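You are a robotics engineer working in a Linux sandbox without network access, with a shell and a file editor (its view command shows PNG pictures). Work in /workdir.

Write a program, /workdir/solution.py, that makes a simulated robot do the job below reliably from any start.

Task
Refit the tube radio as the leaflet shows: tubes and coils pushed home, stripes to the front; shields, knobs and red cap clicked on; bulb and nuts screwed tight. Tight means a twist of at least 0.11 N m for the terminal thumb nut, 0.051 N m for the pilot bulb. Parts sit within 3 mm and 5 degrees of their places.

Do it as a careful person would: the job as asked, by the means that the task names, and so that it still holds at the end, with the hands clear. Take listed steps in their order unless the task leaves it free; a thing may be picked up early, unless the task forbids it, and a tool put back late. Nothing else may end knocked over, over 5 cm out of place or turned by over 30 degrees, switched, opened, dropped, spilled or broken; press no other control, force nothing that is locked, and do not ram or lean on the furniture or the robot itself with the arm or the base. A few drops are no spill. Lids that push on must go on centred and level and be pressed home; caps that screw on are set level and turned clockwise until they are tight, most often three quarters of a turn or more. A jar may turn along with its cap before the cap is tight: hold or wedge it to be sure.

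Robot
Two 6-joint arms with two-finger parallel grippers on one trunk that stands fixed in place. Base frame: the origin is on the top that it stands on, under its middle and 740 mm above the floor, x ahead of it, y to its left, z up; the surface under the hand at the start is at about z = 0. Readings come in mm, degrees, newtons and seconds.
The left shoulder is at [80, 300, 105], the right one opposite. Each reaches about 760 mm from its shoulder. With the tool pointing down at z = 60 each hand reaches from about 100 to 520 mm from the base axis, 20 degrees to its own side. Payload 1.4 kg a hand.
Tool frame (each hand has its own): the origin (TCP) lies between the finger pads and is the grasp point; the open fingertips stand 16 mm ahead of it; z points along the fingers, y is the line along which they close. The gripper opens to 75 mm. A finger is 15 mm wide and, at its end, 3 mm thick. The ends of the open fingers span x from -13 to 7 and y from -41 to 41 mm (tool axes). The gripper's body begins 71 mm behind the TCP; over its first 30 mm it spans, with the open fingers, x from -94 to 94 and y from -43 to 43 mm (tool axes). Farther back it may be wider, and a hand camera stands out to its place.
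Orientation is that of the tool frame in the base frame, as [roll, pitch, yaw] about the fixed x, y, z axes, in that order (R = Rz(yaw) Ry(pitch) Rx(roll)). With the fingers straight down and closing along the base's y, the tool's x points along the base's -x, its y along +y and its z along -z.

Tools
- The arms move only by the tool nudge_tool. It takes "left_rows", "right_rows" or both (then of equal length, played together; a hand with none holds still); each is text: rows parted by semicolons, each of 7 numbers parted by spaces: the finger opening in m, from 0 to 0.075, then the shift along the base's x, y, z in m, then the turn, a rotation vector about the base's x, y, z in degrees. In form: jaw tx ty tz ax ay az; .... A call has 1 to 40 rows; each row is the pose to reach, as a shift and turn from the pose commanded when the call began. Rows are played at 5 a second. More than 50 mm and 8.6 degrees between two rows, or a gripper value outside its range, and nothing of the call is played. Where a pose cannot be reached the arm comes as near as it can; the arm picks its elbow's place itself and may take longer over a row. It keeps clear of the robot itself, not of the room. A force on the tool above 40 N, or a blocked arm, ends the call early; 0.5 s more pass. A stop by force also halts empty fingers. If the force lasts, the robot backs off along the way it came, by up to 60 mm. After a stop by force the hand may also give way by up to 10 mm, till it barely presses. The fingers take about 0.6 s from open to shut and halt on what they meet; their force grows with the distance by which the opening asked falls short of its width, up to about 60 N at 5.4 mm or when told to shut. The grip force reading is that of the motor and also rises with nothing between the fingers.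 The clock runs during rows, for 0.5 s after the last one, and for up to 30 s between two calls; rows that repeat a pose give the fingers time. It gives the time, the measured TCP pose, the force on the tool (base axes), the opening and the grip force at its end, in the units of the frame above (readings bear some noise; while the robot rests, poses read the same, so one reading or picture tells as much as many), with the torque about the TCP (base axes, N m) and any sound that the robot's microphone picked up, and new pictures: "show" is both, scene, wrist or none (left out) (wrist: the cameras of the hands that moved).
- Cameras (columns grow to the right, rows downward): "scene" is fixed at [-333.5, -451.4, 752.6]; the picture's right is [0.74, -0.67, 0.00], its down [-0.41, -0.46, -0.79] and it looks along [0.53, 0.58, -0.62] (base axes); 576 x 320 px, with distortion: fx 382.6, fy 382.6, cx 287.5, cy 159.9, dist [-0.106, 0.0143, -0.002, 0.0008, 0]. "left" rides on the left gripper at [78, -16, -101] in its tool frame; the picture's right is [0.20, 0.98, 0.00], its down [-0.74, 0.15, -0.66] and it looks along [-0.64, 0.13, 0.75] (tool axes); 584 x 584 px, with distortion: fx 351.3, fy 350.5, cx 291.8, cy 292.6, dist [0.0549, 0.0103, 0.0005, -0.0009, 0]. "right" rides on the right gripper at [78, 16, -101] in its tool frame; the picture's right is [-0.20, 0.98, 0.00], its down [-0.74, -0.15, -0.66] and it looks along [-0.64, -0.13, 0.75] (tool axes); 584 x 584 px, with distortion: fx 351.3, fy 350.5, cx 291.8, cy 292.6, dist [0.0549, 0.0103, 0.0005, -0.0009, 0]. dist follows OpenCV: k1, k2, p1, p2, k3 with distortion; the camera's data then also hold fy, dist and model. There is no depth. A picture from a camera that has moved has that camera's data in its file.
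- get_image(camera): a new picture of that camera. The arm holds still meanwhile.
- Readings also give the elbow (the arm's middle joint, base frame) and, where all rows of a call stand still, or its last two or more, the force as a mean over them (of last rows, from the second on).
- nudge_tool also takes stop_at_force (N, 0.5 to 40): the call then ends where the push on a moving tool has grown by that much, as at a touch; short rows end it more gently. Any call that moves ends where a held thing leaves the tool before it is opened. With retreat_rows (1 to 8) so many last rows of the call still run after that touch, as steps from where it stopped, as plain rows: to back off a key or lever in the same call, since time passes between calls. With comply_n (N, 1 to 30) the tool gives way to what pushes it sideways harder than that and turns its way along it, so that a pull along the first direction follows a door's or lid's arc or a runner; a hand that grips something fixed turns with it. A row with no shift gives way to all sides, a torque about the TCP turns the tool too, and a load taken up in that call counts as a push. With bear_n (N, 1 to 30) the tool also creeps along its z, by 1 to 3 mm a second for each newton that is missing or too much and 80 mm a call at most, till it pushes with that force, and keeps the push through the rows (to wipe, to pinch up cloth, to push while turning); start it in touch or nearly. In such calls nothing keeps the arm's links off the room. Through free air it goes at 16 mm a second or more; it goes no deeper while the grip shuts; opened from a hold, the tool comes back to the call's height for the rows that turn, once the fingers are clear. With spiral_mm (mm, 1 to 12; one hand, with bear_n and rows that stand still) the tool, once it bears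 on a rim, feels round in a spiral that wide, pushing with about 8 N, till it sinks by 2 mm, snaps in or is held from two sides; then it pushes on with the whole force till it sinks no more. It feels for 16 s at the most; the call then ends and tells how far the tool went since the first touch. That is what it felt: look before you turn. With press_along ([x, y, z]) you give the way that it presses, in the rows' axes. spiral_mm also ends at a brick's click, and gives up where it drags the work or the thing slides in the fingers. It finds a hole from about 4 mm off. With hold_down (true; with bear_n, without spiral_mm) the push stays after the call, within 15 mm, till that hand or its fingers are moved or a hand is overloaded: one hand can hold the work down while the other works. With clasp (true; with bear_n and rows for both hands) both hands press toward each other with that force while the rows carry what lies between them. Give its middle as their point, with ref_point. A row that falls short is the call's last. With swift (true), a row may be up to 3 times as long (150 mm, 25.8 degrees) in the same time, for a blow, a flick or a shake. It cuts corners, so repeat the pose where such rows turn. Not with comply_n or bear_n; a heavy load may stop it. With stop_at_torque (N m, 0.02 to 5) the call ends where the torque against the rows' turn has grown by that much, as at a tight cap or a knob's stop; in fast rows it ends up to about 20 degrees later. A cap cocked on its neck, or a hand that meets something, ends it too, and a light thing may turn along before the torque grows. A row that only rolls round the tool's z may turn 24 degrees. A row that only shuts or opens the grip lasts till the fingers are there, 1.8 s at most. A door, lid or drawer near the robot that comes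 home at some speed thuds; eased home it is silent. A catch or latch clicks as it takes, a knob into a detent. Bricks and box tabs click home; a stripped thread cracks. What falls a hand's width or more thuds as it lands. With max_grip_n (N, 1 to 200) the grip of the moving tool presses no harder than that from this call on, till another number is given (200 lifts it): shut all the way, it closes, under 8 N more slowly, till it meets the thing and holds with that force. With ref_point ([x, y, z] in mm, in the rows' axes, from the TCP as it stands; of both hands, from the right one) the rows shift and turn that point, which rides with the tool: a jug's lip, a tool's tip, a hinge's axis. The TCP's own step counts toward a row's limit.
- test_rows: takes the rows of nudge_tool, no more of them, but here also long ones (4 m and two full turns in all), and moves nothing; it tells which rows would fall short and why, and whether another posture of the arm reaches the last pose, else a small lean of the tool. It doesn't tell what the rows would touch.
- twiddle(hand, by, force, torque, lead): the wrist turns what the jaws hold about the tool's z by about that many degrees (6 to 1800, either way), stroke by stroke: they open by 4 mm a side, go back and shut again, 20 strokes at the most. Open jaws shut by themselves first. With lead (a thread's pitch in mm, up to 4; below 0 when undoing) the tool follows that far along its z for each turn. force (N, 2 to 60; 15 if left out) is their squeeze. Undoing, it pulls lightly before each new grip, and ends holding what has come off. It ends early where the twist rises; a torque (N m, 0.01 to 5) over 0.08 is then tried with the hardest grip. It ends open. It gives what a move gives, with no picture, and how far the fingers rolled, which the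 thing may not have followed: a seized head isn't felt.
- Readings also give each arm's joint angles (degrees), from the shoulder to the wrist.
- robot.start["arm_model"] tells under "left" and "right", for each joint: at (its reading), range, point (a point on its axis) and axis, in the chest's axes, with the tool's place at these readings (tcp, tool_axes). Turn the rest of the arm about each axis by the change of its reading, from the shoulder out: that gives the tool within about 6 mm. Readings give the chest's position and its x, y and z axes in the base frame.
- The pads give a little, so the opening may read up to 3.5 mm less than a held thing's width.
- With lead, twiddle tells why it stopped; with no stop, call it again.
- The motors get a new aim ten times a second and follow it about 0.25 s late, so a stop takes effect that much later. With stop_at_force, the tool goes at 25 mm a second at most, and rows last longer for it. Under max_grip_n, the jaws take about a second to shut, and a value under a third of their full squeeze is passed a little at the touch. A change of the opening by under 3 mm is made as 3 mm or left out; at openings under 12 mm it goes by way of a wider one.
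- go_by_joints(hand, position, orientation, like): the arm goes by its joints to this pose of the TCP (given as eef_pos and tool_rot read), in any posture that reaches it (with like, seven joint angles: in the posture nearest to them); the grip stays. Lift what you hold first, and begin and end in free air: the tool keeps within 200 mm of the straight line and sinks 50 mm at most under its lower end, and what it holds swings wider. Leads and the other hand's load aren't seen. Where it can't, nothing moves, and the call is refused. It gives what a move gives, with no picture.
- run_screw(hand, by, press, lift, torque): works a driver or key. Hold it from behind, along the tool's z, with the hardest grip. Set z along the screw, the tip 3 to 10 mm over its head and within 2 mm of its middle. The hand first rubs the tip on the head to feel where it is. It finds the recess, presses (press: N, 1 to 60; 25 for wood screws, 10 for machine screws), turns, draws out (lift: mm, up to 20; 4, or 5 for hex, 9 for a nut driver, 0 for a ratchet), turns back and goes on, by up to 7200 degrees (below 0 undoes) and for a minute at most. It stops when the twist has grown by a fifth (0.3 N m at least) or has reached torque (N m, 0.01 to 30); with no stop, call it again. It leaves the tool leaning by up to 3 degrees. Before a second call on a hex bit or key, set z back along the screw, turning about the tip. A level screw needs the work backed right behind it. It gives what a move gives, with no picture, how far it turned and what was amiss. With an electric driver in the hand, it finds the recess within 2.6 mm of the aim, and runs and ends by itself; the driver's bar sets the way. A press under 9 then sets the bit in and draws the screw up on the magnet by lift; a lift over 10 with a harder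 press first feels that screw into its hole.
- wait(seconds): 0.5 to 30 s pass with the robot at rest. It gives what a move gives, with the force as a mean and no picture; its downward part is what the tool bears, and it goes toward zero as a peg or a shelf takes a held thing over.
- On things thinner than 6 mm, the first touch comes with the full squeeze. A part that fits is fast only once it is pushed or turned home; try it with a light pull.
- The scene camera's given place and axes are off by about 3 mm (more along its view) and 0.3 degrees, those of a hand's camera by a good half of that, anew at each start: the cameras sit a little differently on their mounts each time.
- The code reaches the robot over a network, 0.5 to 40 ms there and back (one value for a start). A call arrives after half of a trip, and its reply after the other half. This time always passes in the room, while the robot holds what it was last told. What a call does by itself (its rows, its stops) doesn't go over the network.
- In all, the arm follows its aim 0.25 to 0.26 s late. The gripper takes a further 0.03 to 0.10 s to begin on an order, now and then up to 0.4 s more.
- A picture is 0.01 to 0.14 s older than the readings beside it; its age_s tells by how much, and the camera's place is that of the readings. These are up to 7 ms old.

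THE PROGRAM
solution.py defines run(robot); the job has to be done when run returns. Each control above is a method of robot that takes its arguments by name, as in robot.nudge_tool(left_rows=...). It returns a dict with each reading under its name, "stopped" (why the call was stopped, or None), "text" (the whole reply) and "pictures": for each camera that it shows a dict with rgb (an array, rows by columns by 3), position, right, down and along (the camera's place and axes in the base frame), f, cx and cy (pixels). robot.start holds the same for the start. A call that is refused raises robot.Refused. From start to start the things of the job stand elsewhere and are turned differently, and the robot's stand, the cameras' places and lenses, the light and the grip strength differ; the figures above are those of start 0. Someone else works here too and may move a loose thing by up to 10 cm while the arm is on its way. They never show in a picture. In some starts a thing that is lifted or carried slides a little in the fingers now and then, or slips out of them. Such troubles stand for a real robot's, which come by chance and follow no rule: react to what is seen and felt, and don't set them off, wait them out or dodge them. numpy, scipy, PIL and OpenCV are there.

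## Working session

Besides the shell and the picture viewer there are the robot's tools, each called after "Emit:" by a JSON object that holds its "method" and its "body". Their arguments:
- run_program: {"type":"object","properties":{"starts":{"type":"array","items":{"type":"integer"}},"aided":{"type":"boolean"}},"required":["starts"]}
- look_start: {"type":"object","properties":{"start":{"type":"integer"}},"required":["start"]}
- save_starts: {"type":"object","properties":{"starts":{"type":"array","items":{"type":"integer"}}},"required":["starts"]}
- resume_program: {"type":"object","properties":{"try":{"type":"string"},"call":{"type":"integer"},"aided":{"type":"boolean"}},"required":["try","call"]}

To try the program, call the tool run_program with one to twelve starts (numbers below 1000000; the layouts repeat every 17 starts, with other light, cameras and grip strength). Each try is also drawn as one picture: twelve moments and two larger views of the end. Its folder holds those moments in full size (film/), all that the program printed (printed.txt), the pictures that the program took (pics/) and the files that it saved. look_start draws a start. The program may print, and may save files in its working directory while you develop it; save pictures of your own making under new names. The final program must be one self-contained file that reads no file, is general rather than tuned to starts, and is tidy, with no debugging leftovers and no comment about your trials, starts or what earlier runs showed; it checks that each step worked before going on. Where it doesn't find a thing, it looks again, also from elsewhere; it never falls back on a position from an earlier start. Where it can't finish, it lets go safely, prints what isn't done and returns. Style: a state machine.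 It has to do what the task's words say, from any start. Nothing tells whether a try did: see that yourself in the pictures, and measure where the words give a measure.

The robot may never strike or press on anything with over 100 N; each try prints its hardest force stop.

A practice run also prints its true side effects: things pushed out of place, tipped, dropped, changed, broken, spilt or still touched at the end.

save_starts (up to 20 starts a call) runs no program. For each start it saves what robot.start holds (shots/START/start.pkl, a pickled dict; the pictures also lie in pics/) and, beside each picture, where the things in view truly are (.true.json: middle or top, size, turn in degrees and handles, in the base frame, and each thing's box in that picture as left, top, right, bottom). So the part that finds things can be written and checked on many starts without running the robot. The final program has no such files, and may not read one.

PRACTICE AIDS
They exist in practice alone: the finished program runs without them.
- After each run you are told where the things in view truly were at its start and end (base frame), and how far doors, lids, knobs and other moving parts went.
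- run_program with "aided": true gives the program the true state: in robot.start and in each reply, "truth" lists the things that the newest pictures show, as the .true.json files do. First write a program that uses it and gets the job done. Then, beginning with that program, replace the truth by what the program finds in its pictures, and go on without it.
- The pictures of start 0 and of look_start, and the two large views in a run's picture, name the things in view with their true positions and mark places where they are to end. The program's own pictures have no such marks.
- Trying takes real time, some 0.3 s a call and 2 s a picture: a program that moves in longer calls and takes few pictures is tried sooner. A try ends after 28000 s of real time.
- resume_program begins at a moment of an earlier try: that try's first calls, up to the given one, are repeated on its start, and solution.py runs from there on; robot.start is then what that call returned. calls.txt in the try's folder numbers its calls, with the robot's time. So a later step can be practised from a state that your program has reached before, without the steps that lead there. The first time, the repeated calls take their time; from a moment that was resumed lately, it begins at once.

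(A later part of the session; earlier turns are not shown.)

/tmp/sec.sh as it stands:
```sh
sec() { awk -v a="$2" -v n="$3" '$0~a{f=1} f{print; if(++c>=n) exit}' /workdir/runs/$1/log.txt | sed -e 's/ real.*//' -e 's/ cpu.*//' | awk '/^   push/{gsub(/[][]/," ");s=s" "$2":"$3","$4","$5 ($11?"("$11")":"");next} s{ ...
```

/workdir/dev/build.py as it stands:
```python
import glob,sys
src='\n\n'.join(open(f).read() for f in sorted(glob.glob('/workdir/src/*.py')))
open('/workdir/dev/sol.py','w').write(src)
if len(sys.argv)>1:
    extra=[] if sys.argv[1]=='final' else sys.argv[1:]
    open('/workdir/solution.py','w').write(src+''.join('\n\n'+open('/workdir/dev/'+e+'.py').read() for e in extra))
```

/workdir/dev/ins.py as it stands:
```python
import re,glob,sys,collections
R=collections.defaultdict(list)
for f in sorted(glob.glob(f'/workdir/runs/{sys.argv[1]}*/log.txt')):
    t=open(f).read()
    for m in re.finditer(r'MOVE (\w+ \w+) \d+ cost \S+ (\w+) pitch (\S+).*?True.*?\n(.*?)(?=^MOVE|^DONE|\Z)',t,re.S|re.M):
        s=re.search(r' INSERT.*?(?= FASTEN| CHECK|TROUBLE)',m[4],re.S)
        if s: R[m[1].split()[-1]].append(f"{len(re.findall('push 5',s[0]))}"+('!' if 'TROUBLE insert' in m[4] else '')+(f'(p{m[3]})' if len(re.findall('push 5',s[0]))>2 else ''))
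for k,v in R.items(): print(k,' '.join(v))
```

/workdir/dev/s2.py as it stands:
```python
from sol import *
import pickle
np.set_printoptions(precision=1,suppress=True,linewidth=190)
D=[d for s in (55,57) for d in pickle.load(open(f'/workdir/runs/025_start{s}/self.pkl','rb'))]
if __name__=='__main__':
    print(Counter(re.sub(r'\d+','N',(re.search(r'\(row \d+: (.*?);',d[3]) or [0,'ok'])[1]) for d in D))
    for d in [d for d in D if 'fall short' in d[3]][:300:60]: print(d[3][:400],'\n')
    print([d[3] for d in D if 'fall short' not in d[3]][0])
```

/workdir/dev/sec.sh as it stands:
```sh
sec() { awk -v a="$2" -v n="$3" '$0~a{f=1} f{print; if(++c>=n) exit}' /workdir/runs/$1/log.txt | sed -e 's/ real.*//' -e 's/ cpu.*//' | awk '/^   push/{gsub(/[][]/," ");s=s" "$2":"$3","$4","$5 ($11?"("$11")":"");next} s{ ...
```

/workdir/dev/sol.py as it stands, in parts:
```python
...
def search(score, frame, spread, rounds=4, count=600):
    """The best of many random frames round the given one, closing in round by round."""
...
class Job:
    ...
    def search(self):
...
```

```bash
cd /workdir/dev; cat off.py p1.py | cut -c1-240; ls ../runs/015_start4*/ ../runs/017_start18; ls -la ../runs/01[457]*/views.pkl | awk '{print $5,$9}'
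```

```text
from t6 import *
import fake,sol
def bench_of(run,keep=None):
    n=int(run.split('start')[1]);b=Bench(fake.Fake(0));C,M,_=pickle.load(open(f'/workdir/runs/{run}/cal.pkl','rb'));b.chassis=C
    b.views=loadv(run,True,keep or (lambda i,d:d['tag'] in ('sweep','plate','survey')))
    for a in b.arms: a.model.values,a.model.covariance=M[a.hand]
    leaflet = C @ pose((178, 0, -PLATE_HEIGHT), rot(1, 20));b.fixtures=[*chassis_blocks(C),Block(leaflet, (0, -340, 0), (100, 340, 300))]
    b.look_at=lambda *a,**k:None;b.measure_table(25);b.fixtures[-1]=find_leaflet(b.views,C)
    return b
def names(b,T,W):
    def err(p): return min([(length(placed(F,p.kind.middle)-p.middle)+angle_between(F[:3,2],p.frame[:3,2])/3) for x in T if K.get(x['name']) is p.kind for F in tframes(x,W)])
    return ' '.join(''.join(w[:2] for w in p.kind.name.split())+f'{p.sureness*100:.0f}'+(f'!{err(p):.0f}{p.middle.round()}'.replace(' ','') if err(p)>9 else '') for p in b.parts if err(p)>9 or p.sureness<.5)
def box(im,b,col,Y0,st=3.5):
    P=placed(b.frame,np.array([[1,1,-1],[1,-1,-1],[-1,-1,-1],[-1,1,-1]])*b.half);cv2.polylines(im,[np.int32(np.c_[(Y0-P[:,1])/st,(800-P[:,0])/st]*16)],True,col,1,cv2.LINE_AA,4)
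if __name__=='__main__':
    ims=[]
    for run in [(RUNS+['021_start22'])[int(i)] if i.isdigit() else i for i in sys.argv[2:]]:
        C,T,W=world(run);b=bench_of(run);t=time.time();b.explore();print(run,round(time.time()-t),(b.stand-W)[:2,3],b.fixtures[-1].half[1],[k.name for k in b.missing()],names(b,T,W),flush=True)
        Y0=C[1,3]+740;m=mosaic(b.views,3.5,(-80,800),(Y0-1480,Y0))
        for x in b.blocks(None,*b.parts): box(m,x,(255,0,255) if x in b.clutter else (255,255,0),Y0)
        for p in b.parts: cv2.circle(m,(int((Y0-p.middle[1])/3.5),int((800-p.middle[0])/3.5)),7,(0,255,255),1)
        ims.append(m)
    mont(ims,3,name=sys.argv[1])
import sys,time,pickle,lay,fake
from sol import *
np.set_printoptions(precision=0,suppress=True,linewidth=190)
K={k.name:k for k,_ in STEPS};K['terminal thumb nut']=NUT;K['red bulb cap']=CAP
def tframe(t):
    k=K[t['name']];c=np.array(t['centre'])
    if t['tilt']<45: return pose((c[0],c[1],t['foot_top_z'][0]+k.pins),rot(2,t['yaw']+90))
    return pose((c[0],c[1],0),rot(2,t['yaw']+180))@k.rests[1]
class B:
    def __init__(s,n):
        T=pickle.load(open('LAY.pkl','rb'))[n];r=fake.Fake(n);s.arms=[Arm(r,h) for h in SHOULDER]
        s.parts=[Part(K[t['name']],tframe(t),True) for t in T if t['name'] in K]
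        c=[t['centre'] for t in T if t['name']=='radio chassis'][0];s.C=pose((c[0]+2,c[1],50))
        s.fixed=stand_blocks([(60,300,0),(60,-300,0)])+chassis_blocks(s.C)+[Block(s.C@pose((190,10,-50),rot(1,20)),(0,-235,0),(100,235,300))]
        s.fixed+=[column(pose((c[0]+305,c[1]-560,0)),65,0,165),column(pose((c[0]+290,c[1]+600,0)),55,0,180)]
        for t in T:
            if 'holder' in t['name']: h=np.array(t['size'])/2;s.fixed.append(Block(pose(t['centre'],rot(2,t['yaw'])),-h,h))
        s.fixed+=[Block(pose(),(120,c[1]+715,-500),(2000,2000,1500)),Block(pose(),(120,-2000,-500),(2000,c[1]-715,1500))]
        for a in s.arms: a.joints=a.parked=a.raised([a.side*(60 if a.side*c[1]>-200 else 20),0,0,0,0,0])
    def blocks(s,arm,without=None):
        return s.fixed+[p.block() for p in s.parts if p is not without]+[b for a in s.arms if arm and a is not arm for b in a.blocks()]
if __name__=='__main__':
  for n in map(int,sys.argv[1:]):
    try: b=B(n)
    except IndexError: print(n,'no chassis');continue
    out=[];t0=time.time()
    for k,xy in STEPS:
        home=b.C@pose((*xy,k.seat));c=[p for p in b.parts if p.kind is k and not p.fitted]
        if not c: out.append(k.name[:3]+':?');b.parts.append(Part(k,home,fitted=True));continue
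        p=min(c,key=lambda p:length(p.middle-home[:3,3]));o=k.name.split()[-1][:4]+':'
        for i in range(5):
            cost,a,h,F,sock=Planner(b,p,home).next_move()
            if not np.isfinite(cost): o+=f'FAIL{p.middle}';break
            pit=np.degrees(np.arctan2(-h[2,0],-h[2,2]));o+=f'{a.hand[0].upper()}{pit:.0f}'+(f'[{cost:.0f}]' if i==0 and cost>3 else '')
            a.jaw=a.width=k.opening
            def go(T,bl,tag):
                global o
                j=a.model.joints(T) if T.shape==(4,4) else T
                try: a.route(j,bl)
                except Trouble: o+=' NOROUTE'+tag
                a.joints=j
            go(hovering(p.frame@h,k.extent(p.frame)[1]),b.blocks(a),'1')
            if not p.in_socket:
                a.load=moved_spheres(inverse(h),k.spheres());a.width=2*k.radius
                go(hovering(F@h,k.extent(F)[1]+sock*max(0,k.clear-35)),b.blocks(a,p),'2');a.load=np.zeros((0,4))
            p.frame=F;go(a.parked,b.blocks(a),'3')
            if sock and (p.in_socket or k.pins or fastening_costs(k,h)<REGRIP): break
            p.in_socket=sock;o+='>' if sock else ('^' if F[2,2]>.7 else '_')
        p.frame=home;p.fitted=True;out.append(o)
    print(n,b.C[:2,3],f'{time.time()-t0:.0f}s',' '.join(out),flush=True)
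../runs/015_start40/:
cal.pkl
calls.txt
film.png
log.txt
printed.txt
solution.py
views.pkl

../runs/015_start43/:
calls.txt
film.png
log.txt
printed.txt
solution.py
views.pkl

../runs/015_start44/:
cal.pkl
calls.txt
film.png
log.txt
printed.txt
solution.py
views.pkl

../runs/015_start45/:
calls.txt
film.png
log.txt
printed.txt
solution.py
views.pkl

../runs/015_start46/:
cal.pkl
calls.txt
film.png
log.txt
printed.txt
solution.py
views.pkl

../runs/015_start47/:
cal.pkl
calls.txt
film.png
log.txt
printed.txt
solution.py
views.pkl

../runs/015_start48/:
cal.pkl
calls.txt
film.png
log.txt
printed.txt
solution.py
views.pkl

../runs/015_start49/:
cal.pkl
calls.txt
film.png
log.txt
printed.txt
solution.py
views.pkl

../runs/017_start18:
cal.pkl
calls.txt
film.png
held.pkl
log.txt
printed.txt
solution.py
views.pkl
7503047 ../runs/014_start17/views.pkl
22651394 ../runs/014_start18/views.pkl
21822133 ../runs/014_start19/views.pkl
18257003 ../runs/014_start20/views.pkl
6474765 ../runs/014_start21/views.pkl
22400771 ../runs/014_start22/views.pkl
11033633 ../runs/014_start23/views.pkl
3703389 ../runs/014_start24/views.pkl
24845622 ../runs/014_start25/views.pkl
19489239 ../runs/015_start40/views.pkl
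20807841 ../runs/015_start43/views.pkl
21117157 ../runs/015_start44/views.pkl
15213212 ../runs/015_start45/views.pkl
19863885 ../runs/015_start46/views.pkl
21343121 ../runs/015_start47/views.pkl
22067931 ../runs/015_start48/views.pkl
24036816 ../runs/015_start49/views.pkl
19454327 ../runs/015_start50/views.pkl
39881262 ../runs/017_start18/views.pkl
34508237 ../runs/017_start19/views.pkl
35150959 ../runs/017_start22/views.pkl
36458625 ../runs/017_start25/views.pkl
```

```bash
cd /workdir/dev; export OMP_NUM_THREADS=1 OPENBLAS_NUM_THREADS=1; python build.py final; cat s3.py | cut -c1-260; time python s4.py; grep -h "STOP right stopped" ../runs/024_start*/log.txt
```

```text
from s2 import *
def samples():
    out=[]
    for hand,jaw,path,t,other in D:
        m=re.search(r'\(row (\d+): the arm would meet the (\w+).*?short by ([\d.]+) mm',t)
        if m:
            i=int(m[1])-1
            if i>6: out+=[(hand,jaw,path[i],m[2],float(m[3])),(hand,jaw,path[i-1],'ok',0)]
        else: out.append((hand,jaw,path[-1],'ok',0))
    return out
S=samples()
def seg(P,a,b):
    d=b-a;t=np.clip(np.sum((P-a)*d,-1)/np.sum(d*d,-1),0,1);return length(P-a-t[...,None]*d)
if __name__=='__main__':
    G=[];N=[];Y=[]
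    for hand in SHOULDER:
        for jaw in (27,38,51):
            s=[x for x in S if x[0]==hand and x[1]==jaw];Q=np.array([x[2] for x in s]);T,O,Fr=chain(hand,Q);hs=hand_spheres(hand,jaw);H=moved_spheres(T,hs)
            B=stand_blocks(pose());B=B[:4]+(B[4:] if hand=='left' else B[6:]+B[4:6])
            g=[b.distance(H[...,:3])-H[...,3] for b in B]+[seg(H[...,:3],O[1][:,None],O[2][:,None])-48-H[...,3]]
            g=np.array(g);G.append(g.min(2).T);N.append(np.array([hs[g[i].argmin(1)] for i in range(len(g))]).swapaxes(0,1));Y+=[x[3] for x in s]
    G,N,Y=np.concatenate(G),np.concatenate(N),np.array(Y)
    for i,n in enumerate('mfoot mbox mcol mast own ownplate other otherplate upper'.split()):
        alone=(np.delete(G,i,1).min(1)>np.maximum(G[:,i]+12,0))
        for name,sel in (('tip',N[:,i,2]>-5),('fing',(N[:,i,2]<-5)&(N[:,i,2]>-60)),('body',(N[:,i,2]<-60)&(N[:,i,0]<5)),('cam',(N[:,i,2]<-60)&(N[:,i,0]>5))):
            f=G[alone&sel&(Y!='ok'),i];o=G[alone&sel&(Y=='ok'),i]
            if len(f)>8: print(n,name,len(f),'fail',np.percentile(f,[5,25,50,75,95]),'ok',len(o),np.percentile(o,[1,5,25]))
6089 1350
[-22.6 -20.3 -33.3 -19.4 -43.4 -10.4  84.7 126.   59.2 137.1  79.7  17.2  65.   -5. ]
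fail [-8.2 -2.6  0.5  3.6  6.7 10.2] ok [-13.9  -9.3  -3.6  -0.9   3.2]
Counter({(2, 3): 308, (1, 1): 286, (1, 0): 249, (2, 1): 225, (2, 2): 121, (1, 3): 85, (1, 2): 62, (0, 3): 9, (0, 2): 3, (1, 4): 1, (0, 0): 1})
[ 65.4  -1.8  40.1 -13.9  -9.   21.7] 18.0
[ 49.8   5.2  47.7 -22.2 -10.8  13.1] 17.0
[ -5.9   8.   48.6 -20.1 -27.   32.8] 17.0
[-28.7 -46.6  64.9 -55.1  10.7  17.6] 15.0
[ -3.2   7.9  66.8 -43.4  47.8 -48.7] 16.0
[-55.1   7.6  36.5 -11.6   4.7 -12.8] 22.0
[-10.7  24.1  66.6 -39.5  63.3 -35.6] 19.0
[  10.4  -29.5   74.   -50.6   58.2 -100.7] 18.0
[-11.1   8.   68.  -41.9  50.8 -44.7] 17.0
  STOP right stopped in row 3 (right hand): the held thing left the tool; the commanded pose is now the measured one [4. 0.8 26.5 -59.6 11.2 -17.8] [0.5 -0.5 -0.3]
  STOP right stopped in row 6 (right hand): the arm was blocked (forearm on something outside); the commanded pose is now the measured one [126.7 17. 54.3 -16.8 -84.4 48.8] [0.8 1.4 2.1]
real	0m23.141s
user	0m20.125s
sys	0m2.893s
```

```bash
cd /workdir/dev; source sec.sh; python ins.py 024; sec 024_start56 "MOVE pilot bulb" 150 | grep -v "look\|stock" | head -110
```

```text
nut 1 1 3(p0) 1 1 1 1 1 1 1 1 1 1 1 3(p0) 1 1 1
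bulb 8!(p75) 3(p75) 8!(p-48) 2 1 1 1 8(p60) 6(p-42) 1 1
cap 1 1 1 1 1 1 1
knob 1 1 1 1 3(p24) 1 1 1 1 1 1 1 3(p12) 1 1 2 1 8!(p18) 2 8!(p30) 2 1
coil 1 1 1 1 1 3(p12) 1 1 1 1 1 1 1 1 2 1 1
tube 1 1 1 1 1 1 1 1 3(p24) 1 1 1 1 1 1 1 1 1 1
shield 1 1 2 1 1 1 1 8!(p-60) 1 1
MOVE pilot bulb 921 cost 9.3 right pitch 60 [335.3 -48. 7.5] -> [266. 108. 52.] True
 PICK  921.0
  refit 108 [1.2 0.2 0. -0. -0. -0.1] 0.88 False T[-1.5 -0.2 0.5] y114/-156 t90/90
  refit 109 [1.3 -0.9 -0.1 -0. -0. -0.2] 0.90 False T[-2.7 0.8 0.6] y114/-156 t90/90
  close [-1.8 0. 0.2 0.1 0.6 0.1] 13.3 trim [-0.7 1.4 1.3]
  meas 110 [1.1 0.7 0.4 -0.3 0.6 0.2] 0.83/35 T[-1.7 -0.2 -0.] y69/48 t89/90 
 INSERT  939.8
  meas 111 [0. 0. -0. -0. -0.1 0.] 0.91/37 T[-0.1 -0.3 1.] y-120/-30 t2/0 
  meas 112 [-0. -0. -0. 0. -0. -0.] 0.94/38 T[-0.2 0.5 1.5] y-120/-30 t2/0 
  line [-1. -1. -0.1] trim [0.9 0.5 0.2] 961
   push 5:-0.6,0.3,3.4 8:-1.4,-0.,2.4 11:-1.8,-1.3,-0.1 14:-3.5,-1.2,-1.3 3:-0.7,0.9,3.7 1:-0.4,1.2,4.5
  meas 113 [0.1 -0.5 -0. 0.2 0.1 -0.2] 0.96/30 T[0.9 -0. -0.5] y-119/-30 t0/1 
  line [-0.9 -6.1 -8.3] trim [1.3 3.8 6.1] 994
  feel 1 [1.4 2.5 9.5]
   push 5:0.,0.9,7.8 8:-1.2,0.4,6.7 11:-2.3,-0.8,4.7 14:-2.7,-1.,3.2 3:0.,0.6,8. 1:-0.1,1.3,9.1
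  meas 114 [0.1 0. 0.1 -0. -0.1 -0.] 0.91/38 T[1. 1. 1.1] y-118/-30 t4/0 
  line [-0.2 -0.1 0.3] trim [1.2 1.5 0.8] 1028
  feel 2 [3.7 2.7 10.6]
   push 5:1.5,1.,9. 8:0.3,0.7,7.7 11:-0.9,-0.4,5.3 14:-1.7,-0.3,4.3 3:1.,1.2,9.4 1:1.,1.7,10.2
  meas 115 [-0.1 -0. -0.1 0. 0.1 -0.] 0.90/38 T[0.5 0.8 0.6] y-118/-30 t2/0 
  line [0.1 0.1 0.8] trim [1.2 1.5 0.8] 1057
   push 5:-1.2,1.1,8.9 8:-1.3,0.8,7.5 11:-2.3,-0.1,5.4 14:-3.3,0.5,4.4 3:0.4,2.,9. 1:0.6,2.3,10.4
  meas 116 [0. -0.1 -0.1 0. 0.1 -0.] 0.96/40 T[0.2 1.4 1.] y-117/-30 t2/0 
  line [0. -0.2 0.6] trim [1.2 0.7 0.6] 1086
  feel 2 [3.2 2.5 10.7]
   push 5:1.4,0.6,9. 8:0.7,-0.2,7.6 11:-0.5,-1.4,5.6 14:-0.7,-1.4,4.4 3:2.1,2.1,9.3 1:2.1,1.4,10.3
  meas 117 [-0. -0. -0.1 0. 0.1 -0.] 0.89/38 T[-0.3 0.6 1.1] y-117/-30 t1/0 
  line [0. -0.2 -0.9] trim [0.1 1.7 0.5] 1121
  feel 3 [3.9 3.4 10.3]
   push 5:1.5,0.1,8.8 8:1.4,0.2,7.9 11:-1.3,-0.8,5.4 14:-1.5,-0.5,4.1 3:0.4,3.5,9.4 1:1.1,2.7,10.2
  meas 118 [0. -0.2 -0.1 0.1 0.1 -0.1] 0.88/39 T[-0.2 0.4 1.3] y-116/-30 t1/0 
  line [-0. -0.3 0.2] trim [1.7 1. 1.] 1156
  feel 4 [6.4 2. 10.8]
   push 5:4.,-0.6,8.7 8:2.7,-1.3,7.2 11:0.6,-1.2,5.3 14:0.2,-1.4,4.2 3:3.3,1.7,9.2 1:2.9,1.3,10.1
  meas 119 [-0.1 -0. -0. 0. -0. -0.] 0.91/39 T[-0.1 0.2 0.7] y-116/-30 t1/0 
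  line [0.6 -0.3 -0.6] trim [1.7 1.4 0.2] 1199
  feel 5 [9.3 2.5 10.1]
   push 5:9.2,-9.3,-1.1 3:10.4,-5.4,-1.1 1:11.2,-4.,-0.2
 CHECK  1222.1
  gauge 120 8.6 T[36. 2. -9.] y-80/-90 t90/0
 PLAN s7 1222.8
MOVE pilot bulb 1223 cost 0.0 left pitch 0 [266. 108. 75.6] -> [266. 108. 60.6] True
 PICK  1222.8
  refit 121 [0.7 -0.2 0. 0. 0. 0.] 0.04 False T[35.3 2.2 -17.6] y-80/-90 t90/0
  refit 122 [0. -0.1 -0. 0. 0. 0.] 0.00 False T[35.2 2.3 -17.6] y-80/-90 t90/0
TROUBLE pick pilot bulb Trouble('the fingers missed the pilot bulb')
 RECOVER  1241.8
 CHECK  1244.0
  gauge 123 None T[36. 2. -9.] y-80/-90 t90/0
  gauge 124 None T[36. 2. -9.] y-80/-90 t90/0
  gauge 125 None T[36. 2. -9.] y-80/-90 t90/0
 SEARCH  1266.8
```

```bash
cd /workdir/dev; source sec.sh; for r in 51 52 57 59; do echo == $r; sec 024_start$r "MOVE pilot bulb" 260 | awk '/^DONE/{exit} {print}' | grep -v "look\|stock\|refit\|close\|PICK\|PLAN\|CHOOSE\|INSPECT\|insp" | sed -e 's/^  meas [0-9]* \[[^]]*\]/ m/' -e 's/ trim.*//' -e 's/ 8:.* 14:/ 14:/' -e 's/ 3:[^ ]*//' | tr '\n' '|' | sed -e 's/| *m /\n m /g' -e 's/|MOVE/\nMOVE/g' | cut -c1-200; done
```

```text
== 51
MOVE pilot bulb 777 cost 9.9 right pitch 75 [396.4 -249.4 7.5] -> [242. 108. 52.] True
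 m 0.87/50 T[0.4 1.4 0.9] y-3/134 t90/90 | INSERT  794.8
 m 0.79/46 T[0.6 -1.1 -0.2] y-120/-30 t0/0 
 m 0.78/45 T[0. -0.7 -0.4] y-120/-30 t1/0 |  line [1.3 0.3 0.1]|   push 5:-1.,0.1,4. 14:0.1,-2.2,-0.7 1:0.1,0.8,5.6
 m 0.83/48 T[0.1 -0.5 -0.7] y-123/-30 t1/0 |  line [-0.2 -0.2 -0.4]|  feel 1 [-0.3 0.4 5.8]|   push 5:-0.5,-0.3,4.1 14:0.3,-2.8,-1. 1:0.,0.6,5.6
 m 0.77/35 T[0.6 -0.7 -1.3] y-135/-30 t0/2 |  line [1.2 1.9 6.2]|  feel 2 [-0.6 -1.6 6.3]|   push 5:-0.3,-2.5,4.9 14:-0.4,-4.6,0.6 1:-0.7,-1.4,6.3
 m 0.68/33 T[0.5 1. -1.7] y-135/-29 t0/5 |  line [-0.3 2.7 6.9]|   push 5:-0.,-2.8,4.2 14:-0.5,-4.7,-3.4 1:0.1,-1.1,5.5
 m 0.71/35 T[0.9 0.1 -1.2] y-134/-30 t0/5 |  line [0.9 1.3 6.8]|  feel 2 [-0.3 -0.8 5.5]|   push 5:0.7,-2.,4.1 14:0.6,-4.3,-2.1 1:0.7,-0.4,5.1
 m 0.71/35 T[-0. -0.3 -1.8] y-134/-29 t0/5 |  line [0. 0.5 6.7]|  feel 3 [0.8 0.2 6.]|   push 5:1.3,-1.4,4.3 14:1.1,-3.1,-1. 1:0.5,0.6,5.7
 m 0.73/36 T[-1.5 -0.8 -2.] y-135/-30 t0/5 |  line [-1.3 0.5 6.4]|  feel 4 [0.8 0.6 6.2]|   push 5:1.1,-0.5,4.4 14:1.3,-2.3,-0.1 1:0.4,1.,5.8
 m 0.65/32 T[-0.6 -1.6 -1.9] y-135/-30 t0/6 |  line [-0.6 -0.2 6.5]|  feel 5 [1.4 0.6 6.1]|   push 5:2.1,-0.9,4.5 14:1.3,-2.4,0.2 1:1.2,0.8,5.9|TROUBLE insert pilot bulb Trouble('the pilot bulb does n
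 m 0.63/38 T[0.5 1.1 0.] y-137/-68 t73/90 |  line [-0. 0.2 -0.4]
MOVE pilot bulb 1129 cost 10.4 right pitch 75 [397.9 -249.6 7.5] -> [242. 108. 52.] True
 m 0.86/52 T[1. 1.4 1.1] y176/131 t90/90 | INSERT  1141.0
 m 0.87/52 T[-1.2 -0.5 0.1] y-103/-0 t1/0 
 m 0.86/52 T[0.3 -0.4 -0.] y-103/-0 t1/0 |  line [-0. -0.1 -0.5]|   push 5:0.8,-0.6,4.2 14:-0.9,-1.4,-0.4 1:-1.6,1.3,5.4
 m 0.75/37 T[-1.7 0.4 -1.7] y-106/-1 t0/1 |  line [-0.4 1.6 6.]|  feel 1 [-5.6 4.9 20.5]|   push 5:-10.5,-5.8,10.6 14:-7.4,-4.6,6.1 1:-8.1,-0.1,15.3
 m 0.88/56 T[1.1 0.1 -0.6] y-103/-0 t3/1 |  line [0.1 0.2 0.3]|  feel 2 [0.9 -1. 5.]|   push 5:1.3,-1.8,3.2 1:0.1,-0.4,4.7| CHECK  1234.6|  gauge 117 5.3 T[0. 0. 5.] y-104/-90 t0/0
MOVE pilot bulb 1235 cost 0.1 left pitch 0 [242. 108. 72.3] -> [242. 108. 57.3] True| FASTEN  1251.0|   push 1:0.1,-0.1,4.1|   stroke 120 34 h 0.7 w 14.0 [-0.08, 0.05, 0.03]  T[0. 1.3 5.] y-104/-90 t0
== 52
MOVE pilot bulb 870 cost 9.3 right pitch -48 [258.1 -132.6 7.5] -> [230. -48. 52.] True
 m 1.00/12 T[1.2 1.5 0.3] y152/135 t90/90 | INSERT  889.4
 m 0.80/10 T[-0.4 -0.1 -1.7] y-39/51 t1/1 
 m 0.74/9 T[-0. -0.4 -1.5] y-39/50 t1/1 |  line [-0.1 0.1 -0.3]|   push 5:-0.8,-0.7,5.8 14:-0.,-1.,3.4 1:-0.2,0.1,6.6
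 m 0.89/11 T[-1. 0.4 -1.2] y-40/50 t1/1 |  line [-0.1 0. 0.1]|  feel 1 [-0.7 0.3 6.8]|   push 5:-0.8,-0.7,5. 14:-1.,-0.7,3. 1:-1.3,0.6,6.4
 m 0.92/12 T[-1.6 0.4 -2.7] y-44/50 t1/0 |  line [-2. 1.7 5.]|  feel 2 [0.8 -0.9 7.7]|   push 5:0.8,-1.7,6.9 14:0.1,-2.5,4.5 1:0.,-0.7,7.5
 m 0.80/10 T[-2.7 0.6 -3.6] y-53/51 t1/4 |  line [-1.1 1.3 5.4]|   push 5:-0.,-0.9,6.5 14:0.,-1.5,4.2 1:-0.2,-0.2,7.2
 m 0.85/17 T[0.1 -1.6 -4.3] y-54/51 t1/4 SLIP|  line [-2.1 2.7 4.5]|  feel 2 [0.5 -1.5 8.1]|   push 5:0.4,-1.9,7.7 14:0.,-2.8,5.8 1:0.3,-1.1,8.1
 m 0.93/17 T[0.2 -0.9 -4.7] y-54/51 t1/6 |  line [-2.2 1.8 4.5]|  feel 3 [0.6 -0.6 8.3]|   push 5:0.8,-1.3,8. 14:0.2,-1.6,5.9 1:-0.2,-0.5,8.2
 m 0.94/17 T[0. -0.9 -5.1] y-54/51 t1/5 |  line [-0.8 1.3 4.4]|  feel 4 [0.2 -0.4 8.4]|   push 5:0.2,-0.9,8.1 14:-0.3,-1.7,6.1 1:-0.3,-0.3,8.8
 m 0.89/16 T[0. -0.8 -5.4] y-53/51 t1/6 |  line [-1.2 1.1 4.]|  feel 5 [0.6 -0.4 8.7]|   push 5:0.6,-1.,8.2 14:-0.,-1.6,6.5 1:-0.3,-0.1,8.6|TROUBLE insert pilot bulb Trouble('the pilot bulb does not g
 m 1.00/17 T[4.6 5.4 -0.5] y29/173 t78/89 |  line [0.5 0.6 0.2]
MOVE pilot bulb 1158 cost 9.7 right pitch -60 [272.7 -134.2 7.5] -> [230. -48. 52.] True
 m 0.90/19 T[1. 0. 0.4] y-33/78 t90/90 | INSERT  1182.0
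 m 0.78/16 T[-1. 0.2 -0.2] y-145/20 t1/1 
 m 0.72/14 T[-0.5 -0.3 -0.2] y-145/20 t1/0 |  line [-0.3 0.3 -0.1]|   push 5:-0.1,-1.,3.7 14:-2.3,-1.4,1.4 1:0.1,-0.1,4.9
 m 0.77/15 T[-1.2 0.2 -0.4] y-145/20 t1/0 |  line [-0.2 -0. -0.1]|  feel 1 [0.2 0.1 4.1]|   push 5:-0.7,-0.2,3.1 1:-0.7,0.6,4.| CHECK  1232.6|  gauge 126 4.8 T[0. 0. 5.] y-145/-90 t0/0
MOVE pilot bulb 1233 cost 0.1 right pitch 0 [230. -48. 71.8] -> [230. -48. 56.8] True| FASTEN  1249.1|   push 1:-0.,0.1,3.9|   stroke 129 34 h 3.0 w 14.1 [-0.12, -0.16, 0.05]  T[-0.3 0. 5.] y-145/-90 
== 57
MOVE pilot bulb 850 cost 9.3 right pitch -42 [496.9 -463.5 7.5] -> [266. -360. 52.] True
 m 0.88/15 T[1. -2.2 -0.6] y0/80 t90/90 | INSERT  874.2
 m 0.93/13 T[-0.1 -1.1 -3.8] y-139/-49 t2/0 
 m 0.82/15 T[-0.4 -0.1 -4.3] y-139/-50 t1/0 |  line [0.1 0.4 0.3]|   push 5:-0.4,-2.6,6.9 14:0.3,-5.5,4.8 1:0.2,-0.4,8.3
 m 0.83/15 T[-0.1 0.5 -4.1] y-138/-50 t0/0 |  line [0.2 0.1 1.3]|  feel 1 [0.7 0.2 8.3]|   push 5:0.1,-2.2,6.7 14:0.7,-5.1,4.4 1:1.3,0.1,7.8
 m 0.94/15 T[0.5 0.7 -3.3] y-138/-50 t0/0 |  line [-0.3 0.2 0.3]|  feel 2 [0.9 1.1 8.2]|   push 5:0.8,-1.8,6.4 14:1.3,-4.4,4.5 1:0.9,0.4,7.8
 m 0.86/12 T[0.8 0.5 -3.] y-138/-50 t0/0 |  line [-0.3 0.2 0.5]|   push 5:-0.,-2.1,6.1 14:0.4,-4.7,4.4 1:0.7,0.6,7.5
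 m 0.92/14 T[0.7 0.2 -3.] y-137/-50 t1/0 |  line [0.2 -0.5 -0.5]|  feel 2 [1.1 0.8 7.4]|   push 5:0.4,-2.3,5.3 14:0.9,-4.8,3.6 1:0.4,-0.6,6.8
 m 0.94/18 T[0. -0.2 -0.5] y-137/-50 t1/2 SLIP|  line [-0.2 -0.3 -0.6]|  feel 3 [0.1 1.1 5.1]|   push 5:-0.4,-2.2,2.7 1:0.2,0.5,4.4| CHECK  1030.1|  gauge 119 -0.0 T[0. 0. 5.] y-137/-90 t0/0
MOVE pilot bulb 1031 cost 0.3 right pitch 0 [266. -360. 67.] -> [266. -360. 52.] True| FASTEN  1049.6|   push 1:0.9,0.8,0.|   stroke 122 35 h -1.8 w 13.9 [-0.13, -0.05, 0.03]  T[-1.3 2.4 5.] y-137/-90
== 59
MOVE pilot bulb 784 cost 9.7 right pitch 75 [236.5 -322.6 7.5] -> [266. 24. 52.] True
 m 0.83/47 T[0.7 1.1 0.7] y-82/43 t90/91 | INSERT  800.3
 m 0.83/46 T[-0.9 0. -0.6] y-140/-50 t0/0 
 m 0.77/42 T[-0.9 -0.4 -0.2] y-140/-50 t1/0 |  line [0.1 -0.1 0.2]|   push 5:-1.7,0.7,4.5 14:-2.1,-1.2,-3.4 1:0.7,0.7,6.| CHECK  834.7|  gauge 99 5.9 T[0. 0. 5.] y-141/-90 t0/0
MOVE pilot bulb 835 cost 0.1 left pitch 0 [266. 24. 72.9] -> [266. 24. 57.9] True| FASTEN  859.9|   push 1:0.1,-0.1,5.1|   stroke 102 33 h 2.8 w 13.7 [0.0, 0.06, 0.05]  T[0.9 0.8 5.] y-142/-90 t0/0|  
```

```bash
cd /workdir/dev; cat > ins2.py <<'E'
import re,glob,sys
for f in sorted(glob.glob(f'/workdir/runs/{sys.argv[1]}*/log.txt')):
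    t=open(f).read()
    for m in re.finditer(r'(MOVE (\w+ \w+) [^\n]*?True)[^\n]*\n(.*?)(?=^MOVE|^DONE|\Z)',t,re.S|re.M):
        s=re.search(r' INSERT.*?(?= FASTEN| CHECK|TROUBLE)',m[3],re.S)
        if s and re.search(sys.argv[2],m[2]) and len(re.findall('push 5',s[0]))>=int(sys.argv[3]):
            print(f.split('/')[3][9:],m[1])
            for a in re.split(r'\n(?=  meas)',s[0])[2:]:
                q=re.match(r'  meas (\d+) \[.*?\] (.*)',a);P=re.findall(r'push (\d+) \[(\S+) (\S+) (\S+)',a);l=re.findall(r'line (\[.*?\])',a);fe=re.search(r'feel.*',a);pl=re.search(r'plate \[(\S+ \S+ \S+)',a)
                print('  ',q[1],q[2],'pl',pl and pl[1],'l',*l[-1:],fe[0] if fe else '',*[f'{p[0]}:{p[1]},{p[2]},{p[3]}' for p in P if p[0] in('5','14','1') or p==P[-1]])
E
python ins2.py 024 "knob|shield|nut|coil|tube" 3 | cut -c1-175
```

```text
52 MOVE thumb nut 264 cost 0.8 left pitch 0 [564.9 442.8 7.] -> [230. 252. 56.] True
   59 0.72/27 T[-0.4 0.1 0.5] y157/-0 t1/0  pl -0.8 -0.1 0.5 l [-0.1 -0.4 -0.4]  5:-1.7,1.,11.8 14:-2.,1.1,11.1 1:-1.3,0.5,11.7
   60 0.72/27 T[-0.2 -0.5 0.3] y157/-0 t1/0  pl -0.9 0.2 0.7 l [0.3 0.2 -0.7] feel 1 [-0.5 0.5 11.7] 5:-1.,0.5,11.7 14:-1.5,0.9,11.2 1:-0.7,-0.,12.
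   61 0.61/23 T[0. -0.2 1.2] y157/-0 t1/0  pl -1. 0.2 0.4 l [0.1 -0.2 -0.3] feel 2 [1.7 0.3 7.9] 5:0.7,0.5,5.
52 MOVE small knob 1546 cost 1.1 left pitch 24 [303.6 -191.3 10.1] -> [230. 142. 53.] True
   162 0.71/47 T[0.3 1.1 0.9] y134/-120 t0/0  pl 0.5 -0.5 -0.7 l [0. 0.2 -1.]  5:-1.2,0.8,12.2 14:-2.7,1.4,11.6 1:-1.5,0.6,12.4
   163 0.67/45 T[1.7 1.6 1.2] y134/-120 t0/0  pl -0.1 -0.8 -0.6 l [-0.3 0.1 -0.2] feel 1 [-0.4 0.4 12.1] 5:-1.3,0.8,11.9 14:-3.,1.8,11.2 1:-0.9,0.5,12.2
   164 0.70/47 T[1.1 1.4 1.5] y134/-120 t0/0  pl 0.2 -0.7 -0.4 l [-0.2 -0. -0.7] feel 2 [-0.3 -0.7 9.] 5:-2.4,0.4,3.2
54 MOVE blue coil 1330 cost 0.5 right pitch 12 [391.8 -270.8 41.] -> [332. -184. 50.] True
   158 0.55/103 T[-0.8 -0.6 0.9] y-91/-90 t3/0  pl -0. 0.5 0.5 l [-0.4 -0.4 0.2]  5:-0.1,0.,12.7 14:-0.7,0.6,12.1 1:-0.,0.3,13.
   159 0.55/104 T[-0.3 -0.5 1.2] y-91/-90 t4/0  pl 0.3 0.7 -0.2 l [0.3 0.1 0.7] feel 1 [-0.7 0.2 13.4] 5:-1.,0.2,13.3 14:-1.2,0.2,12.6 1:-0.7,0.1,13.6
   160 0.54/100 T[-0.7 0.2 1.3] y-91/-90 t3/0  pl 0.1 0.2 0.4 l [-0.2 0.4 0.3] feel 2 [2.5 -0.4 8.9] 5:2.3,-0.7,6.9
54 MOVE power tube 2040 cost 1.3 left pitch 24 [467.6 338.3 61.5] -> [400. 11. 50.] True
   237 0.71/107 T[0.1 0.3 0.] y-90/-85 t1/0  pl -0.3 -0.5 0.9 l [0.2 0.1 0.1]  5:0.6,-0.7,10.8 14:-1.7,-0.1,8.7 1:0.7,-0.5,11.4
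   238 0.69/104 T[1.2 1.1 -0.5] y-94/-94 t2/0  pl -1.3 -1.5 0.5 l [0.3 -0. 0.7] feel 1 [2. -1.3 14.1] 5:1.2,-1.6,13.1 14:-1.1,-1.2,10.7 1:1.1,-1.3,13.8
   239 0.69/115 T[-0.9 0.4 -0.] y-90/-90 t1/0  pl -0.2 -0.4 0.7 l [-0.8 0.5 -0.8] feel 2 [2. 0.6 11.3] 5:0.6,-0.1,8.9
55 MOVE small knob 1169 cost 0.8 right pitch 12 [292.8 -476.3 10.1] -> [254. -14. 53.] True
   136 0.75/47 T[-0.7 -0.1 1.1] y24/-110 t0/0  pl 0.4 0.3 0. l [0.2 -0.1 0.7]  5:-0.9,-0.6,11.9 14:-1.6,-0.4,11.3 1:-1.6,0.,12.3
   137 0.71/45 T[-0.8 -0.2 1.] y24/-110 t1/0  pl 0. 0.4 0.1 l [0.2 -0.3 -0.6] feel 1 [-0.5 -0.5 12.] 5:-0.6,-0.7,11.8 14:-0.9,-1.1,11.4 1:-0.7,-0.4,12.4
   138 0.74/47 T[-1.3 0.1 0.6] y24/-110 t1/0  pl 0.6 0. 0.3 l [-0.1 -0.1 -0.3] feel 2 [0.7 -0. 9.] 5:0.2,-0.5,0.5
58 MOVE thumb nut 258 cost 0.1 left pitch 0 [225. 308.3 7.] -> [254. 120. 56.] True
   60 0.77/31 T[-0.9 0.1 0.7] y-117/140 t1/0  pl 0.3 -0.1 0.2 l [-0.2 -0.3 0.4]  5:-0.5,1.2,12.2 14:-0.5,0.7,11.4 1:-0.3,0.9,12.6
   61 0.73/31 T[-0.8 0.3 0.2] y-118/140 t1/0  pl 0.2 -0.3 0.1 l [0.1 0.9 -0.9] feel 1 [-0.6 -0.3 12.5] 5:-1.1,-0.3,12.3 14:-1.3,-0.5,11.5 1:-0.6,-0.4,12.8
   62 0.72/30 T[0.1 0.5 0.5] y-118/140 t1/0  pl 0.1 -0.3 0.1 l [-0.1 -0. -0.8] feel 2 [1.4 -0.3 8.3] 5:0.5,-0.7,5.3
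59 MOVE large knob 1090 cost 1.6 right pitch 18 [303.4 -401.4 10.1] -> [266. 148. 53.] True
   127 0.78/77 T[-2.4 -1.1 1.3] y-6/-19 t1/1  pl 1.3 -0.9 0.1 l [-0.2 0.2 -1.2]  5:-0.8,-0.8,10.8 14:-3.1,-1.4,8.6 1:-1.5,-0.2,11.1
   128 0.83/81 T[0.6 -2.1 1.9] y-7/-20 t0/1  pl -0.8 0.2 -0.3 l [0.1 0.2 0.6] feel 1 [-0. 0.8 12.2] 5:-0.2,0.8,11.2 14:-1.8,0.1,9.1 1:-1.,0.4,11.4
   129 0.80/78 T[-0.1 -2. 1.7] y-6/-19 t0/1  pl -0.1 0.1 -0.3 l [-0.2 0.2 -0.8] feel 2 [4.4 1.6 13.2] 5:3.,-0.4,11. 14:1.3,-1.2,9.1 1:2.3,-1.,11.9
   130 0.84/83 T[1. -2.2 1.8] y-7/-19 t0/0  pl -1.1 0.3 -0.1 l [0.2 0.3 -0.2]  5:-0.7,-0.4,10.7 14:-1.9,-0.9,9. 1:-0.7,-0.2,11.3
   131 0.83/81 T[-0.4 -1.2 1.6] y-7/-19 t0/1  pl -0.1 -0.1 -0.3 l [-0.5 0.2 -0.2] feel 2 [3. 0.4 12.7] 5:2.1,-0.3,11.1 14:0.8,-1.4,8.8 1:1.2,-1.2,11.3
   132 0.81/80 T[0.9 -1.7 1.7] y-7/-19 t0/0  pl -1.2 0.5 -0.2 l [0.8 -0.8 -0.8] feel 3 [4.1 1.4 13.9] 5:2.7,-0.2,10.9 14:1.,-1.,8.9 1:1.1,-2.,11.9
   133 0.85/82 T[0. -2. 1.9] y-7/-19 t0/0  pl -0.4 0. -0.2 l [0.8 -0.2 -0.3] feel 4 [7. 1.7 13.4] 5:4.7,-0.7,10.6 14:2.6,-1.1,9.2 1:2.6,-2.6,11.6
   134 0.83/80 T[0.2 -1.5 1.5] y-7/-20 t0/0  pl -0.2 -0. -0.2 l [0.1 -0.4 -0.1] feel 5 [8.9 0.2 13.3] 5:5.3,-2.3,11. 14:3.3,-3.3,9. 1:3.9,-2.9,11.8
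59 MOVE small knob 1465 cost 3.7 right pitch 30 [507.6 -213.4 10.1] -> [266. 214. 53.] True
   151 0.81/53 T[-0.6 -1.1 1.5] y60/-50 t0/0  pl -0.4 -0.6 -0.3 l [0.7 -1.1 -0.8]  5:-3.2,0.5,10.9 14:-4.1,-1.7,8.2 1:-1.9,0.4,12.5
   152 0.79/51 T[0.2 -1.2 1.6] y60/-49 t1/0  pl -0.4 -0.6 -0.2 l [0.3 -0.1 -0.4] feel 1 [1.6 0.4 14.3] 5:0.5,-3.4,11.1 14:-1.9,-4.9,8.2 1:0.,-2.7,11.5
   153 0.80/51 T[-0.7 -1.4 0.8] y60/-49 t0/0  pl -0.2 -0.8 -0.1 l [-0.2 0.3 -0.3] feel 2 [1.5 2.4 14.3] 5:0.3,-0.5,11. 14:-2.8,-2.2,8. 1:-0.3,-0.7,12.2
   154 0.78/50 T[0.7 -2.5 0.9] y60/-50 t1/0  pl -1.7 0.1 -0.3 l [0. 0.1 -0.2]  5:-1.5,-0.5,11.3 14:-2.8,-2.8,8.3 1:-1.2,-0.8,11.7
   155 0.76/49 T[-0.1 -2. 1.8] y60/-49 t0/0  pl -0.4 -0.4 -0.2 l [-0.3 -0.2 -0.8] feel 2 [5.1 0.9 14.2] 5:3.2,-2.5,11.1 14:0.5,-4.1,8.1 1:2.7,-2.3,12.1
   156 0.74/47 T[-0.2 -1.5 1.5] y60/-50 t0/0  pl -0.3 -0.5 -0. l [-0. -0.4 -0.6] feel 3 [3.3 2.2 14.1] 5:0.2,-1.8,10.6 14:-2.2,-3.3,7.8 1:0.1,-1.5,11.9
   157 0.68/44 T[-0.4 -1.6 1.8] y60/-50 t1/1  pl -0.3 -0.5 -0.4 l [-0.2 0. -0.4] feel 4 [8.7 -0.1 13.3] 5:5.8,-2.,10.6 14:3.4,-3.7,8.2 1:5.7,-2.1,12.
   158 0.77/49 T[0.5 -1.7 1.7] y59/-50 t0/0  pl -0.8 -0.4 -0.1 l [0.6 -0.7 0.] feel 5 [9.7 0.5 13.9] 5:6.4,-2.4,10.9 14:3.8,-4.2,8.1 1:4.8,-2.8,11.6
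59 MOVE tube shield 2303 cost 7.2 right pitch 54 [485.1 -89. 19.7] -> [332. 242. 50.] True
   235 0.60/79 T[-4.1 -2.3 2.7] y-132/-40 t1/1  pl 1. -1.4 0.1 l [0.3 0.2 -0.5]  5:-1.8,-1.4,2.2 14:-3.5,-4.3,-3. 1:-1.1,-0.7,3.6
   236 0.62/81 T[-3.2 -2.5 2.6] y-132/-40 t1/1  pl 0.2 -1. -0. l [0.2 -0.3 0.7] feel 1 [0.1 0.7 4.2] 5:-1.4,-0.3,2.2 14:-3.2,-3.1,-2.9 1:-1.1,-0.2,4.
   237 0.63/82 T[-4. -2.8 3.] y-132/-40 t2/0  pl 0.1 -1. -0.4 l [0.3 0.1 0.5] feel 2 [4.7 0.9 6.7] 5:1.2,-1.9,2.6 14:-1.8,-3.8,-2.5 1:1.8,-1.4,3.9
   238 0.60/78 T[-2.4 -3.9 2.9] y-132/-40 t1/1  pl -0.5 0.1 -0.3 l [0.9 0.2 0.7]  5:-2.2,-0.9,2.4 14:-3.,-4.1,-2.4 1:-1.1,-0.7,4.2
   239 0.63/83 T[-3.4 -2.9 1.8] y-132/-39 t2/0  pl 0. -1.1 0.4 l [-0.2 -0. -1.] feel 2 [4.6 -1.1 5.1] 5:1.2,-2.5,1.4 14:-2.8,-4.2,-3.6 1:0.6,-1.3,2.4
   240 0.63/83 T[-2.4 -4. 2.9] y-132/-40 t1/1  pl -0.9 0.3 -0.1 l [0.7 -0.5 -1.8] feel 3 [4.8 0.2 5.8] 5:1.3,-2.2,2. 14:-2.2,-4.3,-3.1 1:2.4,-0.6,3.3
   241 0.61/80 T[-2.9 -2.8 2.4] y-132/-40 t2/0  pl 0.2 -0.5 -0.3 l [0.2 -0.2 -0.9] feel 4 [5.6 0.5 6.4] 5:1.2,-2.3,2.1 14:-2.9,-4.,-2.6 1:1.6,-1.2,3.9
   242 0.61/80 T[-3.4 -3. 2.9] y-133/-40 t1/1  pl -0.2 -0.5 0.1 l [0. -0.4 -0.3] feel 5 [8.2 1.1 7.5] 5:1.2,-2.1,1.9 14:-2.6,-3.8,-3.2 1:1.9,-1.6,3.8
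```

```bash
cd /workdir/dev; cat > sl.py <<'E'
import re,glob,sys,numpy as np
N=0
for f in sorted(glob.glob(f'/workdir/runs/{sys.argv[1]}*/log.txt')):
    t=open(f).read()
    for m in re.finditer(r'MOVE (\w+ \w+) (\d+) cost \S+ (\w+) pitch (\S+)[^\n]*\n(.*?)(?=^MOVE|^DONE|\Z)',t,re.S|re.M):
        s=m[5].split('push')[0];L=re.findall(r'meas (\d+) \[(.*?)\] (\S+) T\[(.*?)\] (\S+ \S+) ?(SLIP)?',s);R=re.findall(r'refit.*T\[(.*?)\]',s);N+=bool(L)
        T=[np.linalg.norm(np.array(l[3].split(),float)) for l in L]
        if L and (any(l[5] for l in L) or max(T)>float(sys.argv[2])):
            print(f.split('/')[3][9:],m[1].split()[1],m[2],'p'+m[4],'R',R[-1] if R else '',*[f'| {l[0]} '+(f'SLIP[{l[1]}] ' if l[5] else '')+f'{l[2]} T {l[3]} {l[4].split()[1]}' for l in L[:2]+[l for l in L[2:] if l[5]]])
print(N)
E
python sl.py 024 3.6 | cut -c1-230
```

```text
51 cap 1390 p110 R -0.5 2.1 1. | 132 SLIP[0.1 -0. -2.3 -0. 7.6 -0.1] 0.67/20 T 0.5 2.2 2.1 t90/99 | 133 0.52/16 T 0.3 2.1 1.8 t82/92
52 nut 264 p0 R -4.3 -0. 0.1 | 57 0.69/26 T -6. 0.1 -0.9 t0/1 | 58 0.74/27 T -0.4 -0. 0.7 t1/1
52 cap 1393 p-42 R 3.8 -0.4 1.2 | 141 SLIP[0.3 -0.4 1.4 0.1 4. 0.] 0.62/36 T 2.2 -0.2 0.5 t90/87 | 142 SLIP[-1.3 0.4 4.8 0. 0.7 0.1] 0.76/44 T -0.8 -0.8 3.1 t3/1
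52 coil 1715 p12 R 0.6 -0.2 0.2 | 178 SLIP[-0.7 -0.3 -0.7 -1.3 0.3 -6.8] 0.73/135 T -0.6 -0.3 0.8 t1/1 | 179 SLIP[3.5 2.5 2.5 -1.3 3.9 2.1] 0.63/121 T -1. 0. 2. t5/4
52 coil 1872 p-54 R 1.6 -1.1 1. | 199 SLIP[-3.1 0. 1.6 -0.2 -2.9 -0.4] 0.69/123 T -1.4 -0.3 1.4 t88/90
53 bulb 727 p-48 R 0.3 1.4 0.8 | 96 0.98/13 T 0.8 0.9 0.6 t90/90 | 97 0.82/11 T -0. 1.6 -0.9 t1/0 | 98 SLIP[0.7 -0.2 1.9 0.1 5.6 -0.] 0.92/17 T -0.5 1.6 0.5 t1/5
54 shield 1681 p130 R 0. 0.6 0.8 | 198 SLIP[-1.2 -1.5 2.8 -0.5 -1.3 -0.6] 0.71/82 T -2.9 -1.7 1.4 t90/89 | 199 0.62/70 T -1. -2.2 1.5 t91/91
55 cap 1034 p-42 R -0.1 1.2 0.4 | 115 SLIP[-0.6 -0.5 0.6 -0. 1.8 -0.1] 0.66/38 T -1.5 1.9 -0.8 t90/89 | 116 0.61/31 T 0.1 -0.7 2.2 t1/1 | 117 SLIP[-1.7 -0.3 4.3 0.1 1.2 0.] 0.73/43 T -1. -0.7 7.1 t1/1
55 coil 1325 p12 R -0.3 0.7 0. | 152 SLIP[-0.9 0.3 -0.6 -0.3 0. 0.3] 0.74/136 T -0.3 0.2 0.4 t1/1 | 153 0.68/125 T -0.4 0. 0.4 t0/0
55 shield 1648 p-60 R 0.6 -3.6 0.1 | 192 0.67/81 T 0.2 -3.5 0.7 t90/90 | 193 0.59/73 T 0.3 -0.7 -4.2 t179/0
55 shield 1907 p-60 R  | 241 SLIP[-2.9 -0.9 -10.1 0.3 -10.5 0.8] 0.67/81 T -0.6 2.4 2.3 t4/4
57 bulb 850 p-42 R 2. -1.5 1. | 111 0.88/15 T 1. -2.2 -0.6 t90/90 | 112 0.93/13 T -0.1 -1.1 -3.8 t2/0
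57 shield 1982 p54 R 1.2 -3.1 0.3 | 233 0.66/84 T 0.3 -0.3 -0. t90/90 | 234 SLIP[-5.1 0.2 1.7 -0.2 -3.7 0.2] 0.67/83 T 0.1 -0.3 0.3 t4/3
58 bulb 840 p-42 R 1.2 0.5 0.7 | 100 0.95/11 T -0.3 -0.7 -0.1 t90/91 | 101 0.76/9 T 0.1 0.6 -1.6 t1/0 | 102 SLIP[-0.9 0.1 1.9 -0. 3.4 0.] 0.94/15 T 0.6 -0. 1.1 t1/3
59 shield 2303 p54 R -1.1 0.6 0.2 | 233 SLIP[1. 0.7 4.6 -0.3 0.8 0.3] 0.61/80 T -0.1 -2.8 3.7 t90/91 | 234 0.65/86 T -3.4 -3.4 2.9 t1/1
118
```

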